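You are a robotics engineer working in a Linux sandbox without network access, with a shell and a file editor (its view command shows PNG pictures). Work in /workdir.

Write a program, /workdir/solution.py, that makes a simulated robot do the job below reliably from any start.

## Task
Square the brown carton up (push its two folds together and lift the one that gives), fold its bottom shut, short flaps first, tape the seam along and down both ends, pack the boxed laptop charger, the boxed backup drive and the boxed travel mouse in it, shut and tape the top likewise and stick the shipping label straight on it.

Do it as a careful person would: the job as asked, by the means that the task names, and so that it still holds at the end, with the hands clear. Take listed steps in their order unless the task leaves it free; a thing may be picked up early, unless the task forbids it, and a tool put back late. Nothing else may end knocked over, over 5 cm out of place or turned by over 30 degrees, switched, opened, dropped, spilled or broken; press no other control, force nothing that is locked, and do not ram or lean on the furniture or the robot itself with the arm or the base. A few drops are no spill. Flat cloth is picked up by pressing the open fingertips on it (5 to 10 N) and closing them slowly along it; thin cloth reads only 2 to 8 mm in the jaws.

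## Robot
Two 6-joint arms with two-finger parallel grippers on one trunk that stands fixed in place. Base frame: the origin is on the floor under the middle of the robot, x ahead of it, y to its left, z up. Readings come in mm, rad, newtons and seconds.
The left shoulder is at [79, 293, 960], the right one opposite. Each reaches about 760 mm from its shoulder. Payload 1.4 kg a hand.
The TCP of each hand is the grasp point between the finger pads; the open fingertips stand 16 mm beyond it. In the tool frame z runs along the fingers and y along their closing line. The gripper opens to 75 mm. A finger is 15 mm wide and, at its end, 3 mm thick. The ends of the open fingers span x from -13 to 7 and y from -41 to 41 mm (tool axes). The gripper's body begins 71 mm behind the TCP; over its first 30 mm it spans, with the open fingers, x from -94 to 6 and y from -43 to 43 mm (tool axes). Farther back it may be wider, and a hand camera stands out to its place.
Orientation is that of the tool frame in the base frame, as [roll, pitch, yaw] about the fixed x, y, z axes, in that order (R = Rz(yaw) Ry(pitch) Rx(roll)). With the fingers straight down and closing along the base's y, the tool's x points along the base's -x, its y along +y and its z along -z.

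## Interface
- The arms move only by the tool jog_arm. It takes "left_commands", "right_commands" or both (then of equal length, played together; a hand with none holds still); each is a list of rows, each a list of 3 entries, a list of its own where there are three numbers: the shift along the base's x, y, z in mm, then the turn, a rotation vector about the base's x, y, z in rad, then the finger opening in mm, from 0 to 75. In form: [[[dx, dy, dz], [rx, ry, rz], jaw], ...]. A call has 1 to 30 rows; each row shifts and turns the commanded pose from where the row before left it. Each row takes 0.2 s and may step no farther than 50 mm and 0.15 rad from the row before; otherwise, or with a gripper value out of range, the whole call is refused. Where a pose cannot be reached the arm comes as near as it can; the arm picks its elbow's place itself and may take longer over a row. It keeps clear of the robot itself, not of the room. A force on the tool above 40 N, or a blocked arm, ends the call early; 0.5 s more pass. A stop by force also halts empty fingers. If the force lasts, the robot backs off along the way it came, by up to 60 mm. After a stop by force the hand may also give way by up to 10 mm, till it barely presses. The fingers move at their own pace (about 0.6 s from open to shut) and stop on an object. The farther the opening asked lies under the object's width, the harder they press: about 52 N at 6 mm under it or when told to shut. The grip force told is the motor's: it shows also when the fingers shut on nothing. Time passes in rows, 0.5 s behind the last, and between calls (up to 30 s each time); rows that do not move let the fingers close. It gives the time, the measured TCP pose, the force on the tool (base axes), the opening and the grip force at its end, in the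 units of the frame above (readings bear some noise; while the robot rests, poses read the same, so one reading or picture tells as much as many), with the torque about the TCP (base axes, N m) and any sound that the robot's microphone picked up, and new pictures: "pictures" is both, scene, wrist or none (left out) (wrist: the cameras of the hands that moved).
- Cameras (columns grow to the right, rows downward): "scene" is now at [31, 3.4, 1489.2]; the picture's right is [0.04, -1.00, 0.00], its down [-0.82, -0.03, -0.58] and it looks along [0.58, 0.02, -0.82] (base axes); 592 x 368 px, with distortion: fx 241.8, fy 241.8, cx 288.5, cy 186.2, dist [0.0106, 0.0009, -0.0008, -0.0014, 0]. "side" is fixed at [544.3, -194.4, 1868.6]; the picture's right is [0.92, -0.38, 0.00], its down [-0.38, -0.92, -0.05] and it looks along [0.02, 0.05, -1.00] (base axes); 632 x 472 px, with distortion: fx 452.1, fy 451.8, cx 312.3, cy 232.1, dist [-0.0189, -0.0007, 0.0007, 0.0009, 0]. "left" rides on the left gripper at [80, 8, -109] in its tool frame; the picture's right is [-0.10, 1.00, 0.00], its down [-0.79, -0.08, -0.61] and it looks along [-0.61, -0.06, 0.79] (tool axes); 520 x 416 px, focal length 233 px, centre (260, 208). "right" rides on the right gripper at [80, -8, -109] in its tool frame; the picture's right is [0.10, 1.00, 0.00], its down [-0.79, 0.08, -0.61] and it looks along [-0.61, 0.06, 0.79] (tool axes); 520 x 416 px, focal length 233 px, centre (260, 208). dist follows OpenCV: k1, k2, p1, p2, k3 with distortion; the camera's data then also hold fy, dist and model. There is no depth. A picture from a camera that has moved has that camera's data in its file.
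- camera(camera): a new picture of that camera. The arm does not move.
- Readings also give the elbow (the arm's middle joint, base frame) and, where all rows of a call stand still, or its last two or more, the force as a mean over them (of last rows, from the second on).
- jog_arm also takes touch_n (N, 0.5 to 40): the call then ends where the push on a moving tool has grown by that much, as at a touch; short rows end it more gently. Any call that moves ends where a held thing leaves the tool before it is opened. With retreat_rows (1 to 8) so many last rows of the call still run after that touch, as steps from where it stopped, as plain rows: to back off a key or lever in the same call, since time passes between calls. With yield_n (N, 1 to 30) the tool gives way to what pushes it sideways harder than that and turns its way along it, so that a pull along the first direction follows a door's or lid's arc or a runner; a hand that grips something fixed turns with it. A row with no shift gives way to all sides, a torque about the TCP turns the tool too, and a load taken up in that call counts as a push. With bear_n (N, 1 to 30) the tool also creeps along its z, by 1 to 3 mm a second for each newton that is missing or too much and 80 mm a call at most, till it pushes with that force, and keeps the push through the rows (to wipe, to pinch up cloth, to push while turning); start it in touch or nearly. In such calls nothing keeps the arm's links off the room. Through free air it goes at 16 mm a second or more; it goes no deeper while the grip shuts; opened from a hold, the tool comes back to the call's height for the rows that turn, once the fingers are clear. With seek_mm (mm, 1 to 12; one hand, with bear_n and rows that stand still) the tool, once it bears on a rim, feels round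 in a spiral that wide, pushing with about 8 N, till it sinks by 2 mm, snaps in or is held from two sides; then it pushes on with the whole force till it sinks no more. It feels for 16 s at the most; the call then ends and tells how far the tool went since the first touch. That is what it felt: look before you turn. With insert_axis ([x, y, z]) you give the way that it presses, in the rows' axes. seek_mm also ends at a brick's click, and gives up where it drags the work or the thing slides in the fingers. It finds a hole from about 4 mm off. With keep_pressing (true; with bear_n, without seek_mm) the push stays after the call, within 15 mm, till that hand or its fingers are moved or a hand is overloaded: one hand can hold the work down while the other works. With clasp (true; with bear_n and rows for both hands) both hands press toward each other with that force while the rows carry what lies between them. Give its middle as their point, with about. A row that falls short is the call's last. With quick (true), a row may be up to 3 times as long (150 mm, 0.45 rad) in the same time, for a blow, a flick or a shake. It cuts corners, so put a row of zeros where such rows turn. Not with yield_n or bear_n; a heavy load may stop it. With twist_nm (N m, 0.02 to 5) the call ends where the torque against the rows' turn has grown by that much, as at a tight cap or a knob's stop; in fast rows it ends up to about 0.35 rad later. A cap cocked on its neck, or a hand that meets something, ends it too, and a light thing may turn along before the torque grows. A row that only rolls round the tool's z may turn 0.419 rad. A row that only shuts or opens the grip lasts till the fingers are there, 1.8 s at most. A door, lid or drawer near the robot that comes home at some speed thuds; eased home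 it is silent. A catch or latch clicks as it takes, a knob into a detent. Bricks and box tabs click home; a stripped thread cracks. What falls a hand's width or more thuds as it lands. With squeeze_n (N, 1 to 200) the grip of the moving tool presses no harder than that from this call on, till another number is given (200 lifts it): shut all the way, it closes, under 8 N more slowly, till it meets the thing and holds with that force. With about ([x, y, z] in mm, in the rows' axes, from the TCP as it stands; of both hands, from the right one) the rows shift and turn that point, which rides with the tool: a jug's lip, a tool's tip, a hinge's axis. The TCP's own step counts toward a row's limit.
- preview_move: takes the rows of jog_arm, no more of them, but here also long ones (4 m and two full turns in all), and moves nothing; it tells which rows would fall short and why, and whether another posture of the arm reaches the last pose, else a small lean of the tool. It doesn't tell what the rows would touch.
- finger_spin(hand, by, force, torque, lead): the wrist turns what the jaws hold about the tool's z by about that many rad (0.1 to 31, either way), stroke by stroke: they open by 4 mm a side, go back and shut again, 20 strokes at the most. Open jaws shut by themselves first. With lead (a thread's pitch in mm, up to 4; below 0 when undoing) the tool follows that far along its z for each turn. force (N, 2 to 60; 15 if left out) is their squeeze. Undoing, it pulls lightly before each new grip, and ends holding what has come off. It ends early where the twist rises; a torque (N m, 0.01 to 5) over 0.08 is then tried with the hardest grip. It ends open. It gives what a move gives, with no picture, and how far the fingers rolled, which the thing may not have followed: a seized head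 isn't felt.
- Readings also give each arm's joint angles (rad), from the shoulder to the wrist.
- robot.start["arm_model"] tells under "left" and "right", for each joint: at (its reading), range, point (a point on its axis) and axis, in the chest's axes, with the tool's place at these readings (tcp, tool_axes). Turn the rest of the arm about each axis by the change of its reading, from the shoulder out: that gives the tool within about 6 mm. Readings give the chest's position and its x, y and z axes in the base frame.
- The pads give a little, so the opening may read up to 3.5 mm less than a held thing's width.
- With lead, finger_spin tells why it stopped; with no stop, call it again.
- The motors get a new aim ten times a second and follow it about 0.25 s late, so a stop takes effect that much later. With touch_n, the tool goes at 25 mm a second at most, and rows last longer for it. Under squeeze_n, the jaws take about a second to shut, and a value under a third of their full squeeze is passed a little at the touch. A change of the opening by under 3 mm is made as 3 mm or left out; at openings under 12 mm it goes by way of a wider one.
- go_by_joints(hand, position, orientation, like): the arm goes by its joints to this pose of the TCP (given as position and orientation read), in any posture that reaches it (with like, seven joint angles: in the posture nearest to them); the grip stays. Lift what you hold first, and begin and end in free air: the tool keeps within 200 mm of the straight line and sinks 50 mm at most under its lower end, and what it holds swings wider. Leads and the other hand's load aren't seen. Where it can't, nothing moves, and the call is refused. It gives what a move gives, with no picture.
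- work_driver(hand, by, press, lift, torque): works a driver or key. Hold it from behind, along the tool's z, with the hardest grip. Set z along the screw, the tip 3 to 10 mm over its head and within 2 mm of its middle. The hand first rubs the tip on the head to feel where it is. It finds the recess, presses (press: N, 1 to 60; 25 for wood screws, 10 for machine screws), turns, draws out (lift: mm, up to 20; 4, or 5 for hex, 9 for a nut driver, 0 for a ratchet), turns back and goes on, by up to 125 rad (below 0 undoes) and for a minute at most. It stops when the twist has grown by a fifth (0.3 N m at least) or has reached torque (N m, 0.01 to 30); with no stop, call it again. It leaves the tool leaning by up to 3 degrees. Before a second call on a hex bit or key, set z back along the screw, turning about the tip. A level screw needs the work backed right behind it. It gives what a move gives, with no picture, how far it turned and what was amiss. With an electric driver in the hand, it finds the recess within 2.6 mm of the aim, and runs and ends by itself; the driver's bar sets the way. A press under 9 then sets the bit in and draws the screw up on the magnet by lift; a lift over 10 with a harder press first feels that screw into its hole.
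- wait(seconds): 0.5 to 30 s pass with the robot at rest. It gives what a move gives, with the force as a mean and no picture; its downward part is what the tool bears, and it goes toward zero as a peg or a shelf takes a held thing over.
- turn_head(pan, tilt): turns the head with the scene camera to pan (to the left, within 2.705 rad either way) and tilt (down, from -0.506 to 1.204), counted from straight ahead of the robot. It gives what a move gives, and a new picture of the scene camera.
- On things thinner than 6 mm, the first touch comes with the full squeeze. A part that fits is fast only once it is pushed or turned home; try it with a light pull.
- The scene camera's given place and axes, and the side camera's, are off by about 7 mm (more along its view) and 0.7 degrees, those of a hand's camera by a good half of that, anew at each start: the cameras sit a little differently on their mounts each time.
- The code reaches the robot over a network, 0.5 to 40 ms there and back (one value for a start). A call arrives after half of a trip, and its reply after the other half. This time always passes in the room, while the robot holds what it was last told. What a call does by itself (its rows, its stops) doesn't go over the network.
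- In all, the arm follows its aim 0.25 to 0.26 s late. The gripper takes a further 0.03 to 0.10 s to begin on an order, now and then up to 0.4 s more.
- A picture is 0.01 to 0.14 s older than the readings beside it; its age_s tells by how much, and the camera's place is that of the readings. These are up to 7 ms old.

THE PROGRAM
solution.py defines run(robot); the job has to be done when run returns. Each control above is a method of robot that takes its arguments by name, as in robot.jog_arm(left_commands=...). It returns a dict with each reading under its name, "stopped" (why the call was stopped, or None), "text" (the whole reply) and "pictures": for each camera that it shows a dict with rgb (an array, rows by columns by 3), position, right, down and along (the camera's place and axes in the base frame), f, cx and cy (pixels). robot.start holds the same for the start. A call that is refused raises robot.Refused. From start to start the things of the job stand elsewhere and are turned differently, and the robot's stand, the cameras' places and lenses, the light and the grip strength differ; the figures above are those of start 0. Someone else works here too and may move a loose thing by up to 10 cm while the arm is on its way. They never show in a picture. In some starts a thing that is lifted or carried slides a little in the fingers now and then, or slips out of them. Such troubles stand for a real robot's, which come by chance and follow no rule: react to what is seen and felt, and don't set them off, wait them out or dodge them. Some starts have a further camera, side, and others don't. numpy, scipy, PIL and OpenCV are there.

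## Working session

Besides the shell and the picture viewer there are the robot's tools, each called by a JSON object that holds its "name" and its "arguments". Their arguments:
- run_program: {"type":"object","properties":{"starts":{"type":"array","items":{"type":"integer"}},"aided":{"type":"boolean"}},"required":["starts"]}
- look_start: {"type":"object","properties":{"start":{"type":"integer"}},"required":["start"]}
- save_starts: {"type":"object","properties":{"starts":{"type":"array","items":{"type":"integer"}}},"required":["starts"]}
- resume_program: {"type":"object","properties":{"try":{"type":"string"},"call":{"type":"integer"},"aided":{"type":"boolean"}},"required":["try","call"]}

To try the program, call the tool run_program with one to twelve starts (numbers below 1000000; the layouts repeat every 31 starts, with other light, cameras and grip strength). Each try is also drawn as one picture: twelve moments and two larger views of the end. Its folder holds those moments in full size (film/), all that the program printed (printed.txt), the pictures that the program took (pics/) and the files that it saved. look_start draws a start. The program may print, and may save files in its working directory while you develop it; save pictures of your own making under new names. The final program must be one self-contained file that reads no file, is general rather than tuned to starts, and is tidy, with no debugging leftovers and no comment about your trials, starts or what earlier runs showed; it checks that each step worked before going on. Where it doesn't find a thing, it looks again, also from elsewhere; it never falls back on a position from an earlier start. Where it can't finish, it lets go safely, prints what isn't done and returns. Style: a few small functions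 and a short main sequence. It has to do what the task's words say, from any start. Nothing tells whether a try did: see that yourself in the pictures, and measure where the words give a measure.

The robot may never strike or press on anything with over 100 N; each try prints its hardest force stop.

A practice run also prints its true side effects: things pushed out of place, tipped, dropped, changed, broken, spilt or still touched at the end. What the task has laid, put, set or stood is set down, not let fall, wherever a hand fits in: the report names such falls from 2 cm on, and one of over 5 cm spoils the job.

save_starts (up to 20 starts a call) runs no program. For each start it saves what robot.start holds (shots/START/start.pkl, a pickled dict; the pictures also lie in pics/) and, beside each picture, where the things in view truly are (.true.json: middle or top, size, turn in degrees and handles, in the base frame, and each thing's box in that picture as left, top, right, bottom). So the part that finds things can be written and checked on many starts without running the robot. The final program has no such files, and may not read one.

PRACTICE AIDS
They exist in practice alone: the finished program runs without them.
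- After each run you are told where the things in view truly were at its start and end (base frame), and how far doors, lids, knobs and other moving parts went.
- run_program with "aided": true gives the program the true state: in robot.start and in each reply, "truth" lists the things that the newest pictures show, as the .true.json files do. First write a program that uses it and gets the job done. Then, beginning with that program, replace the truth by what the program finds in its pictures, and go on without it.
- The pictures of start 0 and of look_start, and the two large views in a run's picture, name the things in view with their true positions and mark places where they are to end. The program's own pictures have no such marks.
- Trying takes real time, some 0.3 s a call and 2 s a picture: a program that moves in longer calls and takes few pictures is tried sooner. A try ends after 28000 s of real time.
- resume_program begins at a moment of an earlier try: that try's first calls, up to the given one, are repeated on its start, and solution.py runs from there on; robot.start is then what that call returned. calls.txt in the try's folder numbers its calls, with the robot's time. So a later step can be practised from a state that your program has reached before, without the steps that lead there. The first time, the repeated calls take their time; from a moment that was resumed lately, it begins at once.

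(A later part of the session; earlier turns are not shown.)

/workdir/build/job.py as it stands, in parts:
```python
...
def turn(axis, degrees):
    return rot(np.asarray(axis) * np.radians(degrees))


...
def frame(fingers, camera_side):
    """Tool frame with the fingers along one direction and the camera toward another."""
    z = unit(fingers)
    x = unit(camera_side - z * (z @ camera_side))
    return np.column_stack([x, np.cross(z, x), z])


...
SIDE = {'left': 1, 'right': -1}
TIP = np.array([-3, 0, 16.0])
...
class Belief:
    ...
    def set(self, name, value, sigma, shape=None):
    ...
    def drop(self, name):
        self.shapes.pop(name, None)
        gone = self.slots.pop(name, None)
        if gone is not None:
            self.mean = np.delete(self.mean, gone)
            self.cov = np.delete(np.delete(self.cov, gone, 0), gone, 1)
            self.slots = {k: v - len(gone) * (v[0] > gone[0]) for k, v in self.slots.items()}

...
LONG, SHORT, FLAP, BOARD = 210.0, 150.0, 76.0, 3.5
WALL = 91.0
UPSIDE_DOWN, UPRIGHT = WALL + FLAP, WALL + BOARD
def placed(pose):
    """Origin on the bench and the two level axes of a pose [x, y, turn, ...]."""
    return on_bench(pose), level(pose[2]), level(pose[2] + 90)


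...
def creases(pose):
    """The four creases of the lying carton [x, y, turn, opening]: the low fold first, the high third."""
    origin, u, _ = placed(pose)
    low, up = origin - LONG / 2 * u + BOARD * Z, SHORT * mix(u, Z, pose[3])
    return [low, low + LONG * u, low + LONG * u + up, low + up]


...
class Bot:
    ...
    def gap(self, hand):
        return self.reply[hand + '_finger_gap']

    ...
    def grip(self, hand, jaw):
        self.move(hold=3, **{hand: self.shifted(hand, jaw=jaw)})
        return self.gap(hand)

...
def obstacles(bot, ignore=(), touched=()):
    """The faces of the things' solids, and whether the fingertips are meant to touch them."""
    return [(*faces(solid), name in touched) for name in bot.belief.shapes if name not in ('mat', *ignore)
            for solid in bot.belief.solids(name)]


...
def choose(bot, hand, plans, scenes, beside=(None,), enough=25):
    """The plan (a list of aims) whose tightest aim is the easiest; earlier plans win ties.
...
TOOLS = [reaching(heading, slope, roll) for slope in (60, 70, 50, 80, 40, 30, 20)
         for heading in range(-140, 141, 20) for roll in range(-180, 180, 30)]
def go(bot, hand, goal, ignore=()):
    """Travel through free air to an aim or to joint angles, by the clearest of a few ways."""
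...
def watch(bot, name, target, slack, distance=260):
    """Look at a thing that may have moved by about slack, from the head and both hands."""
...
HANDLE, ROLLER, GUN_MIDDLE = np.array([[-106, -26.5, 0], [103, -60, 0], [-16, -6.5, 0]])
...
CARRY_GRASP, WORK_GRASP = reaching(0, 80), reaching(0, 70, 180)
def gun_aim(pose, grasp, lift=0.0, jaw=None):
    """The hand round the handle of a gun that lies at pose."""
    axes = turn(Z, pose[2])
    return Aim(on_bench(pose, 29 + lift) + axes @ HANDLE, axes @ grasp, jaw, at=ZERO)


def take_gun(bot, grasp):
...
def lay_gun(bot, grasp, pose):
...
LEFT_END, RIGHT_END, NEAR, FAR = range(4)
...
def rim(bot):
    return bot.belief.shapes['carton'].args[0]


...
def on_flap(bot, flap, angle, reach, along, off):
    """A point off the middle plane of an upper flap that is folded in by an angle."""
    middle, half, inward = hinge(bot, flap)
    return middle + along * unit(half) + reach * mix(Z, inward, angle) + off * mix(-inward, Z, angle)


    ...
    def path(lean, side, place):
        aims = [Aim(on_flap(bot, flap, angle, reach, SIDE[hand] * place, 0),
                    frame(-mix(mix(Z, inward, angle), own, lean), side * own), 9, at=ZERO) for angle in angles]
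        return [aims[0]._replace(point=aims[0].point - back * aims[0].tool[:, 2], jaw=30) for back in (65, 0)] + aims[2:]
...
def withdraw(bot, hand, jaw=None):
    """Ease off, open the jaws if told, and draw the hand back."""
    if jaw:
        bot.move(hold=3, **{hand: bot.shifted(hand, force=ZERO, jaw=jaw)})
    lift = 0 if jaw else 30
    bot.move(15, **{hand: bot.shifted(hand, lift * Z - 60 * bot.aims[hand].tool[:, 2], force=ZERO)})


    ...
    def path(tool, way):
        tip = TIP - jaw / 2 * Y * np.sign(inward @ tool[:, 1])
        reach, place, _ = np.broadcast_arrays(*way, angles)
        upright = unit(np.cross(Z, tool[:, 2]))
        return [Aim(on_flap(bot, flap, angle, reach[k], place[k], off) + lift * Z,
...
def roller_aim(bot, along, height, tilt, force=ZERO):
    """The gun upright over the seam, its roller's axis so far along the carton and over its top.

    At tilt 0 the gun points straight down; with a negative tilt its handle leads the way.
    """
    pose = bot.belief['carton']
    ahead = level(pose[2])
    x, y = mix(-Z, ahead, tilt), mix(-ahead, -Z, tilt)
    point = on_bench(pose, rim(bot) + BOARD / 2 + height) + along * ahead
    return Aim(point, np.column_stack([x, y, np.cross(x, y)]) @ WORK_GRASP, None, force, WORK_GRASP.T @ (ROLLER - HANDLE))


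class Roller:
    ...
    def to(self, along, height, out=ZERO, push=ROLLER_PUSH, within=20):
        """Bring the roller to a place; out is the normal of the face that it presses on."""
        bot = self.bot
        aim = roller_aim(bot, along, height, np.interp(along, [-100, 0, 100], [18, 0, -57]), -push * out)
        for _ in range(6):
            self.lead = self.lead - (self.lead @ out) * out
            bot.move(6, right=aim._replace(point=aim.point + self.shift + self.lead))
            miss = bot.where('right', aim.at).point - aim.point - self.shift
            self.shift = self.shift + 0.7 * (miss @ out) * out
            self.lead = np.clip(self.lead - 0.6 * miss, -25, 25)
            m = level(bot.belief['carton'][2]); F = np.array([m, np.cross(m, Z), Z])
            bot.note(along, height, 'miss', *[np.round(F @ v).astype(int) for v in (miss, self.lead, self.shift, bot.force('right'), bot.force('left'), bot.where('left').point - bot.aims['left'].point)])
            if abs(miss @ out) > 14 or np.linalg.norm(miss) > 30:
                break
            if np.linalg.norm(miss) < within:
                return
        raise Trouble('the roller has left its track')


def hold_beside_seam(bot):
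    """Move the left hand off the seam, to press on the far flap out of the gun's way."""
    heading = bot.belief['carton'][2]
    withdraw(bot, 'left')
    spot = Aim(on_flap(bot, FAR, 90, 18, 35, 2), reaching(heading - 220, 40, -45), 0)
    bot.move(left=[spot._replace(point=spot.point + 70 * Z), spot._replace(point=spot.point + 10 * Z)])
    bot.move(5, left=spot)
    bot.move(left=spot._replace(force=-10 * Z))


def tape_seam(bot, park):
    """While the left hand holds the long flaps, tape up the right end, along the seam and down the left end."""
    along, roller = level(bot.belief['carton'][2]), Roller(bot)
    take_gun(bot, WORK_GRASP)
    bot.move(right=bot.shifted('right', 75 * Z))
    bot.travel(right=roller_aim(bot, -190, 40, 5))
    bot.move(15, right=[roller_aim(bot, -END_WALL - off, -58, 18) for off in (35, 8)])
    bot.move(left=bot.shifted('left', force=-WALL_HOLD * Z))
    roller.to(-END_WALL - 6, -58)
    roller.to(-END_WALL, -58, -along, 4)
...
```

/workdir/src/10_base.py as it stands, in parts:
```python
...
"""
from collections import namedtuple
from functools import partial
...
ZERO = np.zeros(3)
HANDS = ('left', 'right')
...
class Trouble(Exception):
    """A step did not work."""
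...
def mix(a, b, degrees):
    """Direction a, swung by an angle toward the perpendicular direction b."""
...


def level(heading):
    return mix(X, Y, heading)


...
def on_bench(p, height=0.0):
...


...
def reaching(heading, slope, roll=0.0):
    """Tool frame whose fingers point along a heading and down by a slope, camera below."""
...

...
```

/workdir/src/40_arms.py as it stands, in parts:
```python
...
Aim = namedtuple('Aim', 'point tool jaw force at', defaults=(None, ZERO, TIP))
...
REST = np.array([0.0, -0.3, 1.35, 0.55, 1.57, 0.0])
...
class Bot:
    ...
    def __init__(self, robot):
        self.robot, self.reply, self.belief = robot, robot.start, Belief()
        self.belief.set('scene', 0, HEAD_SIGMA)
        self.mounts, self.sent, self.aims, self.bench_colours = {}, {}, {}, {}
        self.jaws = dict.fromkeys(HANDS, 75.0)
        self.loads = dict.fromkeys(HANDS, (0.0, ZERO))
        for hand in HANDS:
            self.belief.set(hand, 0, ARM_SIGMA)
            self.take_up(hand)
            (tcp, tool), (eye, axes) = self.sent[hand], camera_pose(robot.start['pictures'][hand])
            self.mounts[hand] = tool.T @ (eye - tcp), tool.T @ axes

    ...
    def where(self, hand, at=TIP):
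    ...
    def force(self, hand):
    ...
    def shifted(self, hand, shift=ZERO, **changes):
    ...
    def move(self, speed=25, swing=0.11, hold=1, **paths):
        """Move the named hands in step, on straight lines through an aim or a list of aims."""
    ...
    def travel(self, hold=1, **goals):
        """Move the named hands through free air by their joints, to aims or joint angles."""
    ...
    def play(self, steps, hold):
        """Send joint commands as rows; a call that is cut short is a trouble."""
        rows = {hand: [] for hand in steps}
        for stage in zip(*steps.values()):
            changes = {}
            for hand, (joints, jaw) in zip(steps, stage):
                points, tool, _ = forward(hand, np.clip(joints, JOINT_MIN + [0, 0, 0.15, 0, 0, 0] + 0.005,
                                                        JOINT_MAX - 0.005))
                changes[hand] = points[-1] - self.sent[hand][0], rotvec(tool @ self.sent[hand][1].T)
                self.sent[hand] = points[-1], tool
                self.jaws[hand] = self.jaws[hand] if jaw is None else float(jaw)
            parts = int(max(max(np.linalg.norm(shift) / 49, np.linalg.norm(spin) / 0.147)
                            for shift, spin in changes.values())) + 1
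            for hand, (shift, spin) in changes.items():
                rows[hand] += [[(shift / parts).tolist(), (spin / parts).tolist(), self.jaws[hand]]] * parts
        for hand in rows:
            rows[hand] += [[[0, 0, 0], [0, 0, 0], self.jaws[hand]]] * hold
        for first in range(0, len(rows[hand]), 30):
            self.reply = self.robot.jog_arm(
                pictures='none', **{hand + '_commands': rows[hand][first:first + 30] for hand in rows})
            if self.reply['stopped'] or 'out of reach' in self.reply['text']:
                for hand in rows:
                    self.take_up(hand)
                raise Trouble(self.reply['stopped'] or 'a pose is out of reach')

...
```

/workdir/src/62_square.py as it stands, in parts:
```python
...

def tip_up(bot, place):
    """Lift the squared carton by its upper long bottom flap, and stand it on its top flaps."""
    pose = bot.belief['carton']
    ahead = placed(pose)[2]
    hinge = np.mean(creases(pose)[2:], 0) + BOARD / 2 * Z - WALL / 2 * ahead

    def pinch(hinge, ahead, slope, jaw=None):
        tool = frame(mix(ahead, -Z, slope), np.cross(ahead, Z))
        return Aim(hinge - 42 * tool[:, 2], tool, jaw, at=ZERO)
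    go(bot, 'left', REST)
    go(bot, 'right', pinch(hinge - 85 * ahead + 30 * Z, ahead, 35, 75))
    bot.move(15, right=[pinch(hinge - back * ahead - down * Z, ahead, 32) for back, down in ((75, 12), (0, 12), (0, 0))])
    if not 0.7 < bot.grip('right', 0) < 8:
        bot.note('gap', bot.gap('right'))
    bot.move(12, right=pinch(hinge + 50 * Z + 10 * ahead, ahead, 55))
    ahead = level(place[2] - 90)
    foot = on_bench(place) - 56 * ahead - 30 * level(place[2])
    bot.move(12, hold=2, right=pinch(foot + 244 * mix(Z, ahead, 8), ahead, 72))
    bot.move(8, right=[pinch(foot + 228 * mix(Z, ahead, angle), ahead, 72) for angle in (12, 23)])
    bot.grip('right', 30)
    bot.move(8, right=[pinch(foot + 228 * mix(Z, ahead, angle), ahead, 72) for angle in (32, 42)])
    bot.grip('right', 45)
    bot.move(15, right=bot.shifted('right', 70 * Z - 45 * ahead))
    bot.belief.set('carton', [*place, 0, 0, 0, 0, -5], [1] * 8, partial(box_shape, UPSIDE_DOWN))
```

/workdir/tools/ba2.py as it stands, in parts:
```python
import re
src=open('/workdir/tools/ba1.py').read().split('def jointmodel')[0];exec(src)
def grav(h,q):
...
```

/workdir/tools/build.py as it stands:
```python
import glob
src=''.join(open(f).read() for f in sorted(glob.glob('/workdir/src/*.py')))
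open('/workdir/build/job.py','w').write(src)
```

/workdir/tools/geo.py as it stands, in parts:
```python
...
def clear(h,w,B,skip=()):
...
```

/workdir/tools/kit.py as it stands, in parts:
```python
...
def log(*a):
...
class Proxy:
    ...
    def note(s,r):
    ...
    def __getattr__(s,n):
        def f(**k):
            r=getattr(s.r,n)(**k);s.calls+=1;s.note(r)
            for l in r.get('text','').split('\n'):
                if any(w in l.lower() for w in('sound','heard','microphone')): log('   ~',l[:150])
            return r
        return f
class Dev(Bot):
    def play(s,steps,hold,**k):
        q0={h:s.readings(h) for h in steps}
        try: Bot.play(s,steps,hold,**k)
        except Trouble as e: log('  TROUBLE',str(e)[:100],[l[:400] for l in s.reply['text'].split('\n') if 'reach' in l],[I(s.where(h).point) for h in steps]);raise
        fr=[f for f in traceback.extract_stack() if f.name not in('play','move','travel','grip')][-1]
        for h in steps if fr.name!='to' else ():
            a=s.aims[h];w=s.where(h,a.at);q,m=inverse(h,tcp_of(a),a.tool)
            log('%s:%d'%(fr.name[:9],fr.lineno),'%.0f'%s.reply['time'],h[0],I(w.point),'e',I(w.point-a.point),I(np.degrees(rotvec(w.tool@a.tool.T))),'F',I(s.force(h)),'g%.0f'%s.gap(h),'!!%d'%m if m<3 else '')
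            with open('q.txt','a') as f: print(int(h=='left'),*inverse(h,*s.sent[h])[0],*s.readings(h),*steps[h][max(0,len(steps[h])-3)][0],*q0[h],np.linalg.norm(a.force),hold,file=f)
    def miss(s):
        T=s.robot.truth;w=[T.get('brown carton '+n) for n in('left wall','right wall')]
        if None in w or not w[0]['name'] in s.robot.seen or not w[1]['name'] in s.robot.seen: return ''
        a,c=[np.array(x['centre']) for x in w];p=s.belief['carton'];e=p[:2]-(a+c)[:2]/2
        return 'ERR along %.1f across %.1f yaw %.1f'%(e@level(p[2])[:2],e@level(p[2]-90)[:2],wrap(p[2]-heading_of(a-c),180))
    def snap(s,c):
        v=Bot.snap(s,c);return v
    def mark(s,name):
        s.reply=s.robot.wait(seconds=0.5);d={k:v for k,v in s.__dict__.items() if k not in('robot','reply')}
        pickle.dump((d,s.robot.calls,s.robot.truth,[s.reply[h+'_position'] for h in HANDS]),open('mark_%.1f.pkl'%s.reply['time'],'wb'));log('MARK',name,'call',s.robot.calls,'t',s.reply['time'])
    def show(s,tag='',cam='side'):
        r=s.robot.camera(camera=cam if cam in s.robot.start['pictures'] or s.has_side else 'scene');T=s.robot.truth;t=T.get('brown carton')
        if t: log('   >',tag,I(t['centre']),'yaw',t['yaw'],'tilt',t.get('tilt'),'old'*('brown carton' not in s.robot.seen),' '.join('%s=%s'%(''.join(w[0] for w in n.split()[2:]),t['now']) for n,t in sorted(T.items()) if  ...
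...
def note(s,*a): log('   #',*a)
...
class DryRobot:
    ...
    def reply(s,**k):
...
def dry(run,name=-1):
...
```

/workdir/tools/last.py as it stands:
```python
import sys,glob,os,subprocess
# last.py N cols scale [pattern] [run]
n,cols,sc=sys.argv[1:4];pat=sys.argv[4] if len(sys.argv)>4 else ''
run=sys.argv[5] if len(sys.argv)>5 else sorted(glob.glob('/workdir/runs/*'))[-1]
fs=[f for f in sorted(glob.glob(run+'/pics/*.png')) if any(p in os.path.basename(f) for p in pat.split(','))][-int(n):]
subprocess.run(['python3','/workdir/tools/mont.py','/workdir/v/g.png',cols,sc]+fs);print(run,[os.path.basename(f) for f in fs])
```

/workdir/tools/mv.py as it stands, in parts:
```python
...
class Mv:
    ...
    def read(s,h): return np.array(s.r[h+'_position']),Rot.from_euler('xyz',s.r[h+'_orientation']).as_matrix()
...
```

View /workdir/v/g.png

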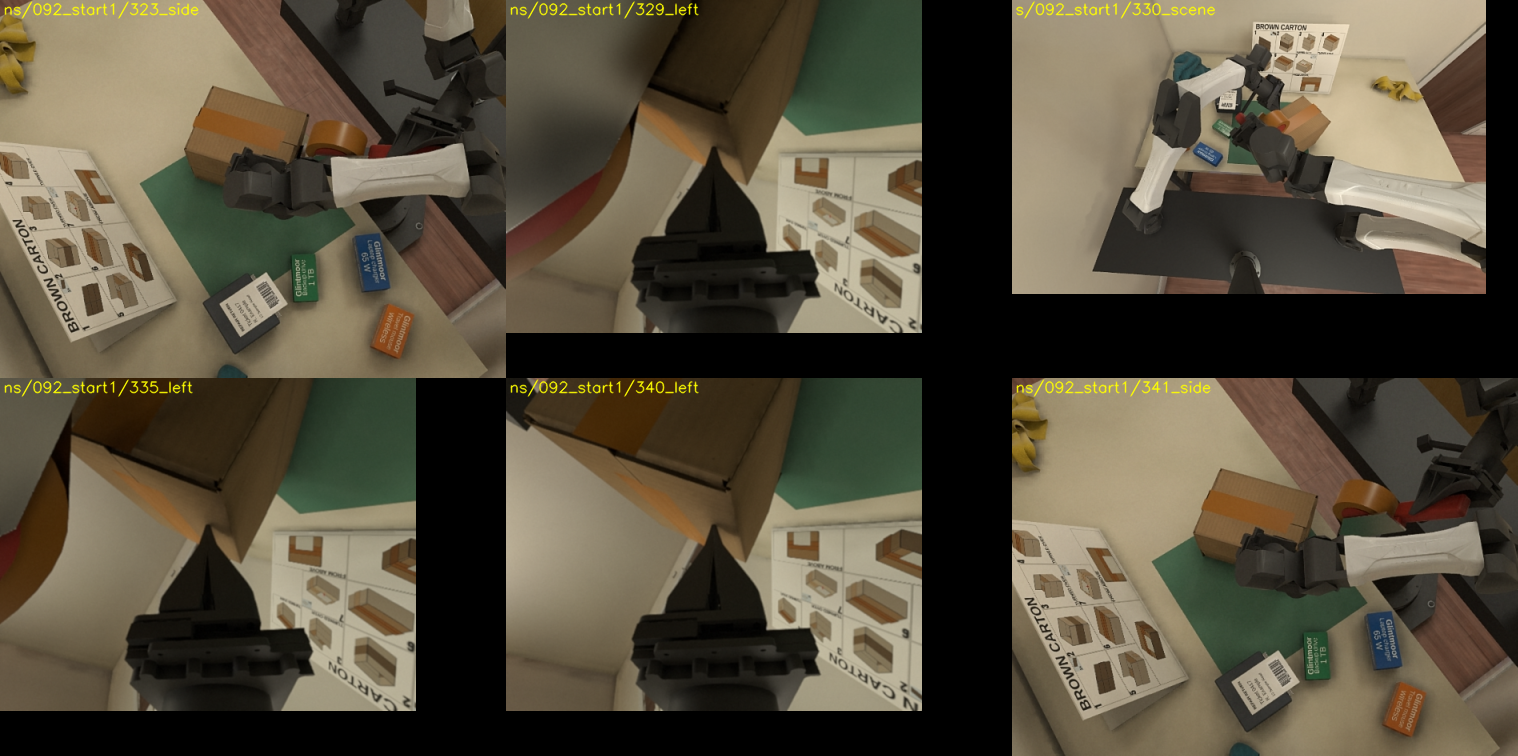

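```bash
cd /workdir && cat > src/66_tape.py <<'EOF'


# ---------------------------------------------------------------- taping

END_WALL, TAPE_DOWN = LONG / 2 + BOARD + 12, -58.0
ROLLER_PUSH, WALL_HOLD = 6.0, 24.0


def roller_aim(bot, along, height, tilt, force=ZERO):
    """The gun upright over the seam, its roller's axis so far along the carton and over its top.

    At tilt 0 the gun points straight down; with a negative tilt its handle leads the way.
    """
    pose = bot.belief['carton']
    ahead = level(pose[2])
    x, y = mix(-Z, ahead, tilt), mix(-ahead, -Z, tilt)
    point = on_bench(pose, rim(bot) + BOARD / 2 + height) + along * ahead
    return Aim(point, np.column_stack([x, y, np.cross(x, y)]) @ WORK_GRASP, None, force, WORK_GRASP.T @ (ROLLER - HANDLE))


class Roller:
    """Steers the gun's roller over the carton; lead makes up for the arm's lag, shift for the carton's place."""

    def __init__(self, bot):
        self.bot, self.shift, self.lead = bot, ZERO, ZERO

    def aim(self, along, height, tilt, force):
        aim = roller_aim(self.bot, along, height, tilt, force)
        return aim._replace(point=aim.point + self.shift + self.lead)

    def to(self, along, height, out=ZERO, push=ROLLER_PUSH, within=20):
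        """Bring the roller to a place; out is the normal of the face that it presses on."""
        bot = self.bot
        for _ in range(6):
            self.lead = self.lead - (self.lead @ out) * out
            aim = self.aim(along, height, np.interp(along, [-100, 0, 100], [18, 0, -57]), -push * out)
            bot.move(6, right=aim)
            miss = bot.where('right', aim.at).point - aim.point + self.lead
            self.shift = self.shift + 0.7 * (miss @ out) * out
            self.lead = np.clip(self.lead - 0.6 * miss, -25, 25)
            m = level(bot.belief['carton'][2]); F = np.array([m, np.cross(m, Z), Z])  # DEV
            bot.note(along, height, 'miss', *[np.round(F @ v).astype(int) for v in (miss, self.lead, self.shift, bot.force('right'))])
            if abs(miss @ out) > 14 or np.linalg.norm(miss) > 30:
                break
            if np.linalg.norm(miss) < within:
                return
        raise Trouble('the roller has left its track')

    def lay(self, places, out, rips):
        """Roll through places on a face; the tape is heard to rip off its roll as it sticks."""
        self.bot.heard.clear()
        self.to(*places[0], out, 3)
        for place in places:
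            self.to(*place, out)
        self.to(*places[-1], out, 3)
        self.bot.note('heard', self.bot.heard)
        if self.bot.heard.count('rip') < rips:
            raise Trouble('the tape does not stick')

    def cut(self, out):
        """Tilt the gun on the far end till its blade parts the tape."""
        self.bot.heard.clear()
        for tilt in (-50, -44, -39, -35, -31):
            self.bot.move(6, right=self.aim(END_WALL, TAPE_DOWN, tilt, -ROLLER_PUSH * out))
            if 'snap' in self.bot.heard:
                self.bot.move(10, right=[self.aim(END_WALL + off, TAPE_DOWN, tilt, ZERO) for off, tilt in ((8, tilt), (30, -57))])
                return
        raise Trouble('the tape is not cut')


def hold_beside_seam(bot):
    """Move the left hand off the seam, to press on the far flap out of the gun's way."""
    heading = bot.belief['carton'][2]
    withdraw(bot, 'left')
    spot = Aim(on_flap(bot, FAR, 90, 18, 35, 2), reaching(heading - 220, 40, -45), 0)
    bot.move(left=[spot._replace(point=spot.point + 70 * Z), spot._replace(point=spot.point + 10 * Z)])
    bot.move(5, left=spot)
    bear_down(bot, 10)


def bear_down(bot, force):
    bot.move(left=bot.shifted('left', force=-force * Z))


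def tape_seam(bot, park):
    """While the left hand holds the long flaps, tape up the right end, along the seam and down the left end."""
    along, roller = level(bot.belief['carton'][2]), Roller(bot)
    take_gun(bot, WORK_GRASP)
    bot.move(right=bot.shifted('right', 75 * Z))
    bot.travel(right=roller_aim(bot, -190, 40, 5))
    bot.move(15, right=[roller_aim(bot, -END_WALL - off, TAPE_DOWN, 18) for off in (35, 8)])
    bear_down(bot, WALL_HOLD)
    roller.to(-END_WALL - 6, TAPE_DOWN, within=5)
    roller.lay([(-END_WALL, height) for height in np.linspace(TAPE_DOWN, -8, 6)], -along, 2)
    roller.to(-END_WALL - 1, 8)
    bear_down(bot, 12)
    roller.to(-END_WALL + 5, 18, within=5)
    roller.to(-101, 18, within=4)
    roller.lay([(place, 13) for place in range(-101, -30, 10)], Z, 2)
    hold_beside_seam(bot)
    roller.lay([(place, 13) for place in range(-30, 101, 10)], Z, 4)
    roller.to(104, 17)
    roller.to(END_WALL - 2, 14, within=4)
    roller.to(END_WALL + 5, -4, within=4)
    bear_down(bot, WALL_HOLD)
    roller.lay([(END_WALL, height) for height in np.linspace(-8, TAPE_DOWN, 6)], along, 2)
    roller.cut(along)
    withdraw(bot, 'left')
    go(bot, 'left', REST)
    bot.move(right=[roller_aim(bot, END_WALL + 30, 50, -57), roller_aim(bot, 0, 70, -10), roller_aim(bot, -190, 80, 5)])
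    bot.travel(right=gun_aim(park, WORK_GRASP, 120))
    lay_gun(bot, WORK_GRASP, park)
    go(bot, 'right', REST)
EOF
python3 - <<'EOF'
s=open('/workdir/src/40_arms.py').read()
s=s.replace("        self.jaws = dict.fromkeys(HANDS, 75.0)\n","        self.jaws, self.heard = dict.fromkeys(HANDS, 75.0), []\n")
s=s.replace("""            if self.reply['stopped'] or""","""            self.heard += re.findall(r'\\w+', ' '.join(re.findall(r'heard: (.*)', self.reply['text'])))
            if self.reply['stopped'] or""")
open('/workdir/src/40_arms.py','w').write(s)
s=open('/workdir/src/10_base.py').read()
s=s.replace('from collections import namedtuple','import re\nfrom collections import namedtuple')
open('/workdir/src/10_base.py','w').write(s)
s=open('/workdir/tools/kit.py').read()
s=s.replace("class Dev(Bot):\n","class Dev(Bot):\n    heard=[]\n")
s=s.replace("if any(w in l.lower() for w in('sound','heard','microphone')): log","if any(w in l.lower() for w in('sound','heard','microphone')) and l.strip()!='heard: rip': log")
open('/workdir/tools/kit.py','w').write(s)
EOF
tools/sol <<'EOF'
tape_seam(b,[425,-590,32])
b.mark('taped');b.show()
log(watch(b,'carton',on_bench(b.belief['carton'],120),[5,5,3,1,1,1,1,1])[1],b.belief['carton'],b.miss())
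b.mark('watched')
EOF
```

```text
(no output)
```

{"name": "resume_program", "arguments": {"try": "082_start1", "call": 206, "aided": true}}

```text
start 1: the program ran to its end; ended at 549 s after 98 calls; force stops 0; side effects: none; picture: runs/093_start1/film.png
truly, at the start (base frame, mm): brown carton middle [450.0, -115.0, 742.0], turned -90.0 degrees; boxed laptop charger middle [350.0, 186.0, 757.0], turned 62.0 degrees; brown carton inside top [410.0, -115.0, 818.0], turned -90.0 degrees; boxed backup drive middle [489.0, 132.0, 752.0], turned -122.0 degrees; boxed travel mouse middle [402.0, 323.0, 758.0], turned 32.0 degrees; shipping label middle [614.0, 120.0, 815.0], turned -90.0 degrees; brown carton left bottom flap middle [370.0, -85.0, 748.0], turned to 0.0 degrees (shut 90.0, open 0.0); brown carton front bottom flap middle [366.0, -115.0, 742.0], turned to 0.0 degrees (shut 90.0, open 0.0); brown carton left wall middle [450.0, -85.0, 748.0], turned to 2.0 degrees (shut 90.0, open 0.0); brown carton back bottom flap middle [366.0, -265.0, 751.0], turned to 0.0 degrees (shut 90.0, open 0.0); brown carton back wall middle [450.0, -265.0, 751.0], turned to 178.0 degrees (shut 90.0, open 0.0); brown carton left top flap middle [530.0, -85.0, 748.0], turned to 0.0 degrees (shut 90.0, open 0.0); brown carton front top flap middle [534.0, -115.0, 742.0], turned to 0.0 degrees (shut 90.0, open 0.0); brown carton back top flap middle [534.0, -265.0, 751.0], turned to 0.0 degrees (shut 90.0, open 0.0); label feeder middle [640.0, 120.0, 777.0], turned -90.0 degrees
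truly, at the end (base frame, mm): brown carton middle [380.0, -210.0, 861.0], turned -51.0 degrees; boxed laptop charger middle [350.0, 186.0, 757.0], turned 62.0 degrees; brown carton inside top [440.0, -161.0, 901.0], turned -51.0 degrees; boxed backup drive middle [489.0, 132.0, 752.0], turned -122.0 degrees; boxed travel mouse middle [402.0, 323.0, 758.0], turned 32.0 degrees; shipping label middle [614.0, 120.0, 815.0], turned -90.0 degrees; brown carton left bottom flap middle [397.0, -111.0, 903.0], turned to 89.9 degrees (shut 90.0, open 0.0); brown carton front bottom flap middle [410.0, -186.0, 907.0], turned to 90.2 degrees (shut 90.0, open 0.0); brown carton left wall middle [374.0, -80.0, 861.0], turned to 88.1 degrees (shut 90.0, open 0.0); brown carton back bottom flap middle [473.0, -141.0, 907.0], turned to 90.2 degrees (shut 90.0, open 0.0); brown carton right bottom flap middle [486.0, -216.0, 903.0], turned to 89.9 degrees (shut 90.0, open 0.0); brown carton back wall middle [502.0, -116.0, 861.0], turned to 91.9 degrees (shut 90.0, open 0.0); brown carton right wall middle [509.0, -246.0, 861.0], turned to 88.1 degrees (shut 90.0, open 0.0); brown carton left top flap middle [374.0, -80.0, 782.0], turned to -0.0 degrees (shut 90.0, open 0.0); brown carton front top flap middle [380.0, -210.0, 778.0], turned to 0.2 degrees (shut 90.0, open 0.0); brown carton back top flap middle [501.0, -117.0, 778.0], turned to 1.8 degrees (shut 90.0, open 0.0)
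truly, parts that move: brown carton left bottom flap turns from 90 (shut) to 0 (open) degrees: 0 at the start, 0 to 90 on the way, 89.9 at the end; brown carton front bottom flap turns from 90 (shut) to 0 (open) degrees: 0 at the start, 0 to 90.3 on the way, 90.2 at the end; brown carton left wall turns from 90 (shut) to 0 (open) degrees: 2 at the start, 2 to 88.1 on the way, 88.1 at the end; brown carton back bottom flap turns from 90 (shut) to 0 (open) degrees: 0 at the start, 0 to 90.2 on the way, 90.2 at the end; brown carton back wall turns from 90 (shut) to 0 (open) degrees: 178 at the start, 91.9 to 178 on the way, 91.9 at the end; brown carton left top flap turns from 90 (shut) to 0 (open) degrees: 0 at the start, 0 to 0 on the way, -0 at the end; brown carton front top flap turns from 90 (shut) to 0 (open) degrees: 0 at the start, -0.3 to 0.2 on the way, 0.2 at the end; brown carton back top flap turns from 90 (shut) to 0 (open) degrees: 0 at the start, 0 to 1.8 on the way, 1.8 at the end
```

```bash
cd /workdir && tools/lg 200 130 | grep -v "miss" | tail -42; python3 tools/last.py 4 4 0.75
```

```text
take_gun:900 413 r [342 -671 808] e [-1 0 -6] [0 0 0] F [0 0 -5] g22 
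tape_seam:1289 414 r [341 -673 886] e [-2 -2 -3] [0 0 0] F [1 -1 -6] g22 
tape_seam:1290 422 r [550 -316 943] e [-7 1 -6] [0 1 -1] F [2 -1 -5] g22 
tape_seam:1291 424 r [515 -269 847] e [-4 1 -4] [0 1 0] F [2 -2 -4] g22 
bear_down:1282 426 l [385 -125 908] e [4 4 -1] [1 -2 0] F [0 0 22] g44 
 # heard ['rip', 'rip']
bear_down:1282 438 l [387 -129 914] e [6 0 5] [0 -3 0] F [-1 0 12] g44 
 # heard ['rip', 'rip', 'rip', 'rip', 'rip']
withdraw:1090 455 l [352 -94 976] e [0 0 -2] [1 -1 0] F [-1 0 -1] g45 
hold_besi:1276 458 l [465 -104 924] e [0 2 5] [1 0 1] F [1 0 0] g0 
hold_besi:1277 459 l [465 -104 915] e [0 2 6] [0 0 1] F [0 0 1] g0 
bear_down:1282 460 l [467 -106 913] e [2 0 4] [0 0 0] F [-2 3 9] g0 
 # heard ['rip', 'rip', 'rip', 'rip', 'rip', 'rip', 'rip']
bear_down:1282 487 l [465 -103 910] e [0 3 1] [1 0 0] F [-1 0 26] g0 
 # heard ['rip', 'rip', 'rip']
cut:1264 496 r [367 -74 851] e [2 -1 6] [0 -1 -1] F [-3 7 -4] g22 
cut:1264 498 r [369 -73 854] e [4 0 8] [1 -2 -1] F [-4 7 -4] g22 
 ~ heard: snap
cut:1264 498 r [372 -78 855] e [7 -5 9] [0 -2 -1] F [-6 6 -2] g22 
cut:1266 500 r [344 -45 845] e [-3 4 0] [0 1 1] F [0 0 -3] g22 
withdraw:1090 502 l [474 -60 979] e [7 0 2] [0 -1 1] F [3 -2 0] g0 
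go:790 507 l [442 297 1336] e [2 -3 -2] [1 1 -1] F [1 0 1] g0 
tape_seam:1310 512 r [546 -316 976] e [-11 2 -12] [0 0 -1] F [0 0 -4] g22 !!-5
tape_seam:1311 520 r [352 -669 893] e [3 0 4] [-1 -1 1] F [-2 3 -4] g22 
lay_gun:904 522 r [349 -669 820] e [0 0 6] [0 -1 0] F [0 0 -4] g22 
lay_gun:905 524 r [348 -669 775] e [-1 0 5] [0 -1 0] F [1 0 -3] g22 
lay_gun:907 525 r [347 -669 769] e [-3 0 0] [0 0 0] F [-1 0 0] g22 
lay_gun:908 526 r [347 -669 768] e [-3 0 -1] [0 0 0] F [0 1 0] g60 
lay_gun:910 528 r [348 -669 848] e [-1 -1 -6] [0 0 0] F [-1 0 -1] g60 
go:790 536 r [440 -299 1330] e [0 1 -8] [0 1 0] F [0 0 -1] g60 
MARK taped call 294 t 536.6
 > [380 -210 861] yaw -51 tilt 90 fbf=90.2 rbf=89.9 
go:790 538 l [440 297 1338] e [0 -2 0] [0 1 0] F [1 0 0] g0 
go:790 539 r [439 -298 1331] e [-1 1 -7] [0 1 0] F [1 0 1] g60 
 # ease left 25 (-61, 55, 0)
go:790 543 l [375 -44 1083] e [4 1 4] [0 -1 1] F [0 -1 1] g75 
 # ease right 25 (44, 55, 0)
go:790 546 r [340 -268 1079] e [1 -2 0] [-1 -1 0] F [1 0 1] g75 
watch:866 547 l [375 -44 1082] e [4 1 4] [0 -1 1] F [0 0 0] g75 
watch:866 547 r [340 -268 1079] e [1 -2 0] [-1 -1 0] F [0 0 0] g75 
0.6938271604938272 [443. -165. 129.6 -1.8 79.9 81.6 89.8 90.4] ERR along -2.5 across -0.1 yaw 0.5
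MARK watched call 304 t 548.6
/workdir/runs/093_start1 ['340_side.png', '343_scene.png', '347_left.png', '348_right.png']
```

View /workdir/v/g.png

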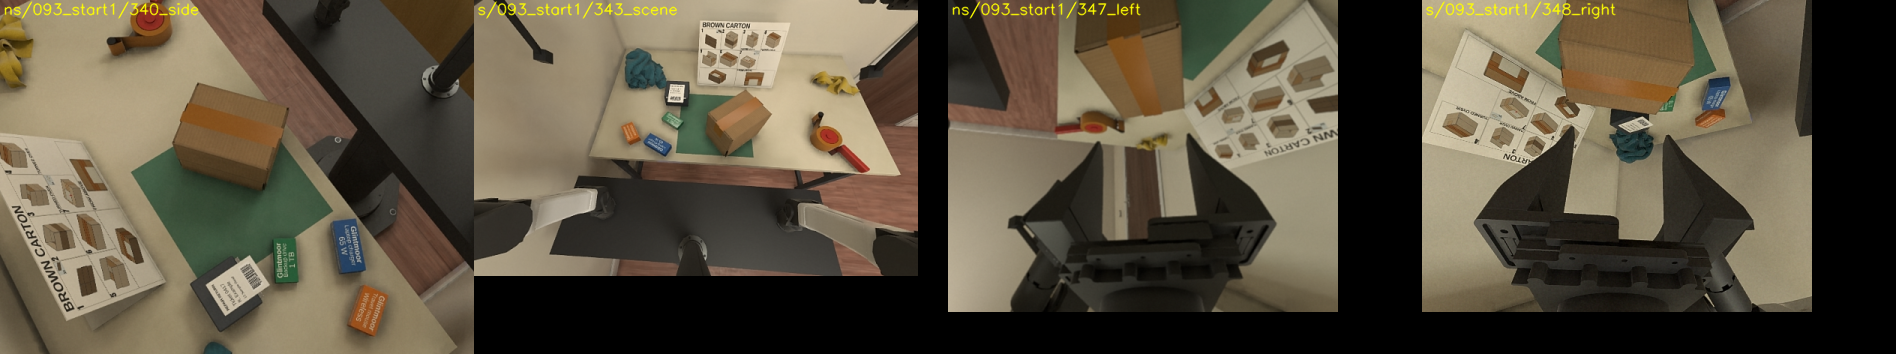

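```bash
cd /workdir
sed -i 's/roller_aim(bot, -190, 80, 5)\])/roller_aim(bot, -170, 55, 5)])/' src/66_tape.py
python3 - <<'EOF'
s=open('/workdir/src/62_square.py').read()
s=s[:s.index('def tip_up')]+'''def tip_up(bot, hinge, ahead, place, height):
    """Lift the lying carton by the upper long flap that points at the robot, and stand it on its far end.

    height is that of the flap's hinge once the carton stands.
    """
    def pinch(hinge, ahead, slope, jaw=None):
        tool = frame(mix(ahead, -Z, slope), np.cross(ahead, Z))
        return Aim(hinge - 42 * tool[:, 2], tool, jaw, at=ZERO)
    go(bot, 'left', REST)
    go(bot, 'right', pinch(hinge - 85 * ahead + 30 * Z, ahead, 35, 75))
    bot.move(15, right=[pinch(hinge - back * ahead - down * Z, ahead, 32) for back, down in ((75, 12), (0, 12), (0, 0))])
    if not 0.7 < bot.grip('right', 0) < 8:
        bot.note('gap', bot.gap('right'))
    bot.move(12, right=pinch(hinge + 50 * Z + 10 * ahead, ahead, 55))
    ahead, width = level(place[2] - 90), SHORT + 1.5 * BOARD

    def tilted(angle, lift=0):
        diagonal = turn(np.cross(ahead, Z), angle) @ (width * ahead + height * Z)
        return pinch(on_bench(place) - width / 2 * ahead + diagonal + lift * Z, ahead, 72)
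    bot.move(12, hold=2, right=tilted(35, 16))
    bot.move(8, right=[tilted(31), tilted(20)])
    bot.grip('right', 30)
    bot.move(8, right=[tilted(11), tilted(1)])
    bot.grip('right', 45)
    bot.move(15, right=bot.shifted('right', 70 * Z - 45 * ahead))
    bot.belief.set('carton', [*place, 0, 0, 0, 0, -5], [1] * 8, partial(box_shape, height))


def stand_tube(bot, place):
    """Stand the squared carton on its top flaps; it sways as it is set down."""
    pose = bot.belief['carton']
    ahead, sway = placed(pose)[2], 22 * level(place[2] - 90) - 30 * level(place[2])
    hinge = np.mean(creases(pose)[2:], 0) + BOARD / 2 * Z - WALL / 2 * ahead
    tip_up(bot, hinge, ahead, np.add(place, sway), UPSIDE_DOWN)
    bot.belief.mean[bot.belief.slots['carton'][:3]] = place
'''
open('/workdir/src/62_square.py','w').write(s)
EOF
cat > src/68_turn.py <<'EOF'


# ---------------------------------------------------------------- turning the carton over

AXLE, CLASP = 114.0, 12.0


def roll_over(bot, place):
    """Clasp the carton by its ends and lay it on its far wall: the left hand drives, the right is a pivot."""
    pose, solids = bot.belief['carton'], bot.belief.solids('carton')
    along, axle, around = level(pose[2]), on_bench(pose, AXLE), obstacles(bot, ['carton'])
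    reach = (LONG / 2 + BOARD) * along
    stages = [(on_bench(pose if angle < 60 else place, height), turn(along, angle)) for angle, height
              in ((0, AXLE), (0, 150), (30, 155), (60, 155), (90, 150), (90, SHORT / 2 + BOARD))]
    scenes = [around + [(normals @ spin.T, offsets - normals @ axle + normals @ spin.T @ middle, True)
                        for normals, offsets in map(faces, solids)] for middle, spin in stages]

    def drive(tool):
        tip = TIP - 10 * np.sign(along @ tool[:, 0]) * X
        return [Aim(middle + reach, spin @ tool, 60, at=tip) for middle, spin in stages]

    def pivot(tool):
        tip = TIP + 10 * np.sign(along @ tool[:, 0]) * X
        return [Aim(middle - reach, tool, 0, at=tip) for middle, _ in stages]
    pivots = sorted((tool for tool in TOOLS if along @ tool[:, 2] > 0.4), key=lambda tool: -along @ tool[:, 2])
    drives = [reaching(pose[2] + 180, 0, roll) @ turn(Y, lean) for lean in (15, 20, 10, 25) for roll in range(0, 100, 10)]
    paths = {'right': choose(bot, 'right', map(pivot, pivots), scenes, enough=12),
             'left': choose(bot, 'left', map(drive, drives), scenes, enough=20)}

    def both(step, off=0, push=0):
        return {hand: aims[step]._replace(point=aims[step].point + off * SIDE[hand] * along,
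                                          force=-push * SIDE[hand] * along) for hand, aims in paths.items()}
    for hand, aim in both(0, 30).items():
        go(bot, hand, aim)
    bot.move(5, **both(0))
    for step in range(6):
        bot.move(12, **both(step, 0, CLASP))
        bot.show()
    bot.move(**both(5))
    bot.move(10, **both(5, 20))
    bot.move(15, **{hand: bot.shifted(hand, 25 * SIDE[hand] * along + 90 * Z) for hand in HANDS})
    ahead = level(pose[2] - 90)
    return on_bench(place, SHORT + 1.5 * BOARD) - (AXLE - FLAP) * ahead, ahead
EOF
python3 tools/build.py; cat > tools/g2.py <<'EOF'
import sys; sys.path.insert(0,'/workdir/tools')
from kit import *
import kit
for place in((440,-165),(470,-165),(480,-200),(450,-210),(500,-170)):
    b=dry('093');E=[];b.note=lambda *w:E.append(w[1:]) if w[0]=='ease' else None
    go(b,'left',REST);go(b,'right',REST)
    try:
        h,a=roll_over(b,place);b.belief.drop('carton');tip_up(b,h,a,[440,-165,130],UPRIGHT)
    except Trouble as e:E.append(e)
    print(place,E,[l.split()[0]+l.split()[-1] for l in open('/tmp/log.txt') if '!!' in l])
EOF
python3 tools/g2.py
```

```text
(440, -165) [('right', 12, (80, 20, -180)), ('left', 20, (-37, 15, 42))] ['roll_over:1365!!0', 'go:790!!-4']
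(470, -165) [('right', 12, (80, 20, -180)), ('left', 20, (-40, 17, 32))] ['roll_over:1365!!-14', 'go:790!!-3']
(480, -200) [('right', 12, (80, 30, -180)), ('left', 20, (-41, 11, 41))] ['roll_over:1365!!-15', 'go:790!!-13', 'tip_up:1009!!1']
(450, -210) [('right', 12, (80, 30, -180)), ('left', 20, (-40, 17, 32))] ['roll_over:1365!!-14', 'go:790!!-22', 'tip_up:1006!!1', 'tip_up:1007!!1', 'tip_up:1009!!0']
(500, -170) [('right', 12, (80, 20, -180)), ('left', 20, (-41, 11, 41))] ['roll_over:1364!!-2', 'roll_over:1365!!-14', 'go:790!!-3']
```

```bash
cd /workdir && python3 - <<'EOF'
s=open('/workdir/src/68_turn.py').read()
s=s.replace("""    stages = [(on_bench(pose if angle < 60 else place, height), turn(along, angle)) for angle, height
              in ((0, AXLE), (0, 150), (30, 155), (60, 155), (90, 150), (90, SHORT / 2 + BOARD))]
""","""    stages = [(on_bench(pose[:2] + share * (place[:2] - pose[:2]), height),
               turn(Z, share * (place[2] - pose[2])) @ turn(along, 90 * share)) for share, height
              in ((0, AXLE), (0, 150), (1 / 3, 155), (2 / 3, 155), (1, 150), (1, SHORT / 2 + BOARD))]
""")
s=s.replace("Aim(middle + reach, spin @ tool","Aim(middle + spin @ reach, spin @ tool").replace("Aim(middle - reach, tool, 0, at=tip) for middle, _ in","Aim(middle - spin @ reach, tool, 0, at=tip) for middle, spin in")
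s=s.replace("""    def both(step, off=0, push=0):
        return {hand: aims[step]._replace(point=aims[step].point + off * SIDE[hand] * along,
                                          force=-push * SIDE[hand] * along) for hand, aims in paths.items()}
""","""    def both(step, off=0, push=0):
        out = {hand: SIDE[hand] * stages[step][1] @ along for hand in HANDS}
        return {hand: aims[step]._replace(point=aims[step].point + off * out[hand], force=-push * out[hand])
                for hand, aims in paths.items()}
""")
s=s.replace("""    bot.move(15, **{hand: bot.shifted(hand, 25 * SIDE[hand] * along + 90 * Z) for hand in HANDS})
    ahead = level(pose[2] - 90)
""","""    bot.move(15, **{hand: aim._replace(point=aim.point + 90 * Z) for hand, aim in both(5, 30).items()})
    ahead = level(place[2] - 90)
""")
open('/workdir/src/68_turn.py','w').write(s)
s=open('/workdir/tools/g2.py').read()
s=s.replace("((440,-165),(470,-165),(480,-200),(450,-210),(500,-170))","((440,-165,100),(470,-165,100),(480,-165,90),(480,-180,110),(500,-170,100),(500,-150,90))")
open('/workdir/tools/g2.py','w').write(s)
EOF
python3 tools/build.py;python3 tools/g2.py
```

```text
(440, -165, 100) [('right', 12, (80, 20, -180)), ('left', 20, (-28, 12, 62))] ['roll_over:1367!!2']
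(470, -165, 100) [('right', 12, (80, 20, -180)), ('left', 20, (-45, 14, 21))] ['roll_over:1367!!0']
(480, -165, 90) [('right', 12, (80, 20, -180)), ('left', 10, (-31, 16, 53))] ['roll_over:1367!!0']
(480, -180, 110) [('right', 12, (80, 20, -180)), ('left', 20, (-48, 15, 10))] ['roll_over:1367!!-9']
(500, -170, 100) [('right', 12, (80, 20, -180)), ('left', 15, (-39, 10, 51))] ['roll_over:1367!!-7']
(500, -150, 90) [('right', 12, (80, 20, -180)), ('left', 6, (-28, 12, 62))] []
```

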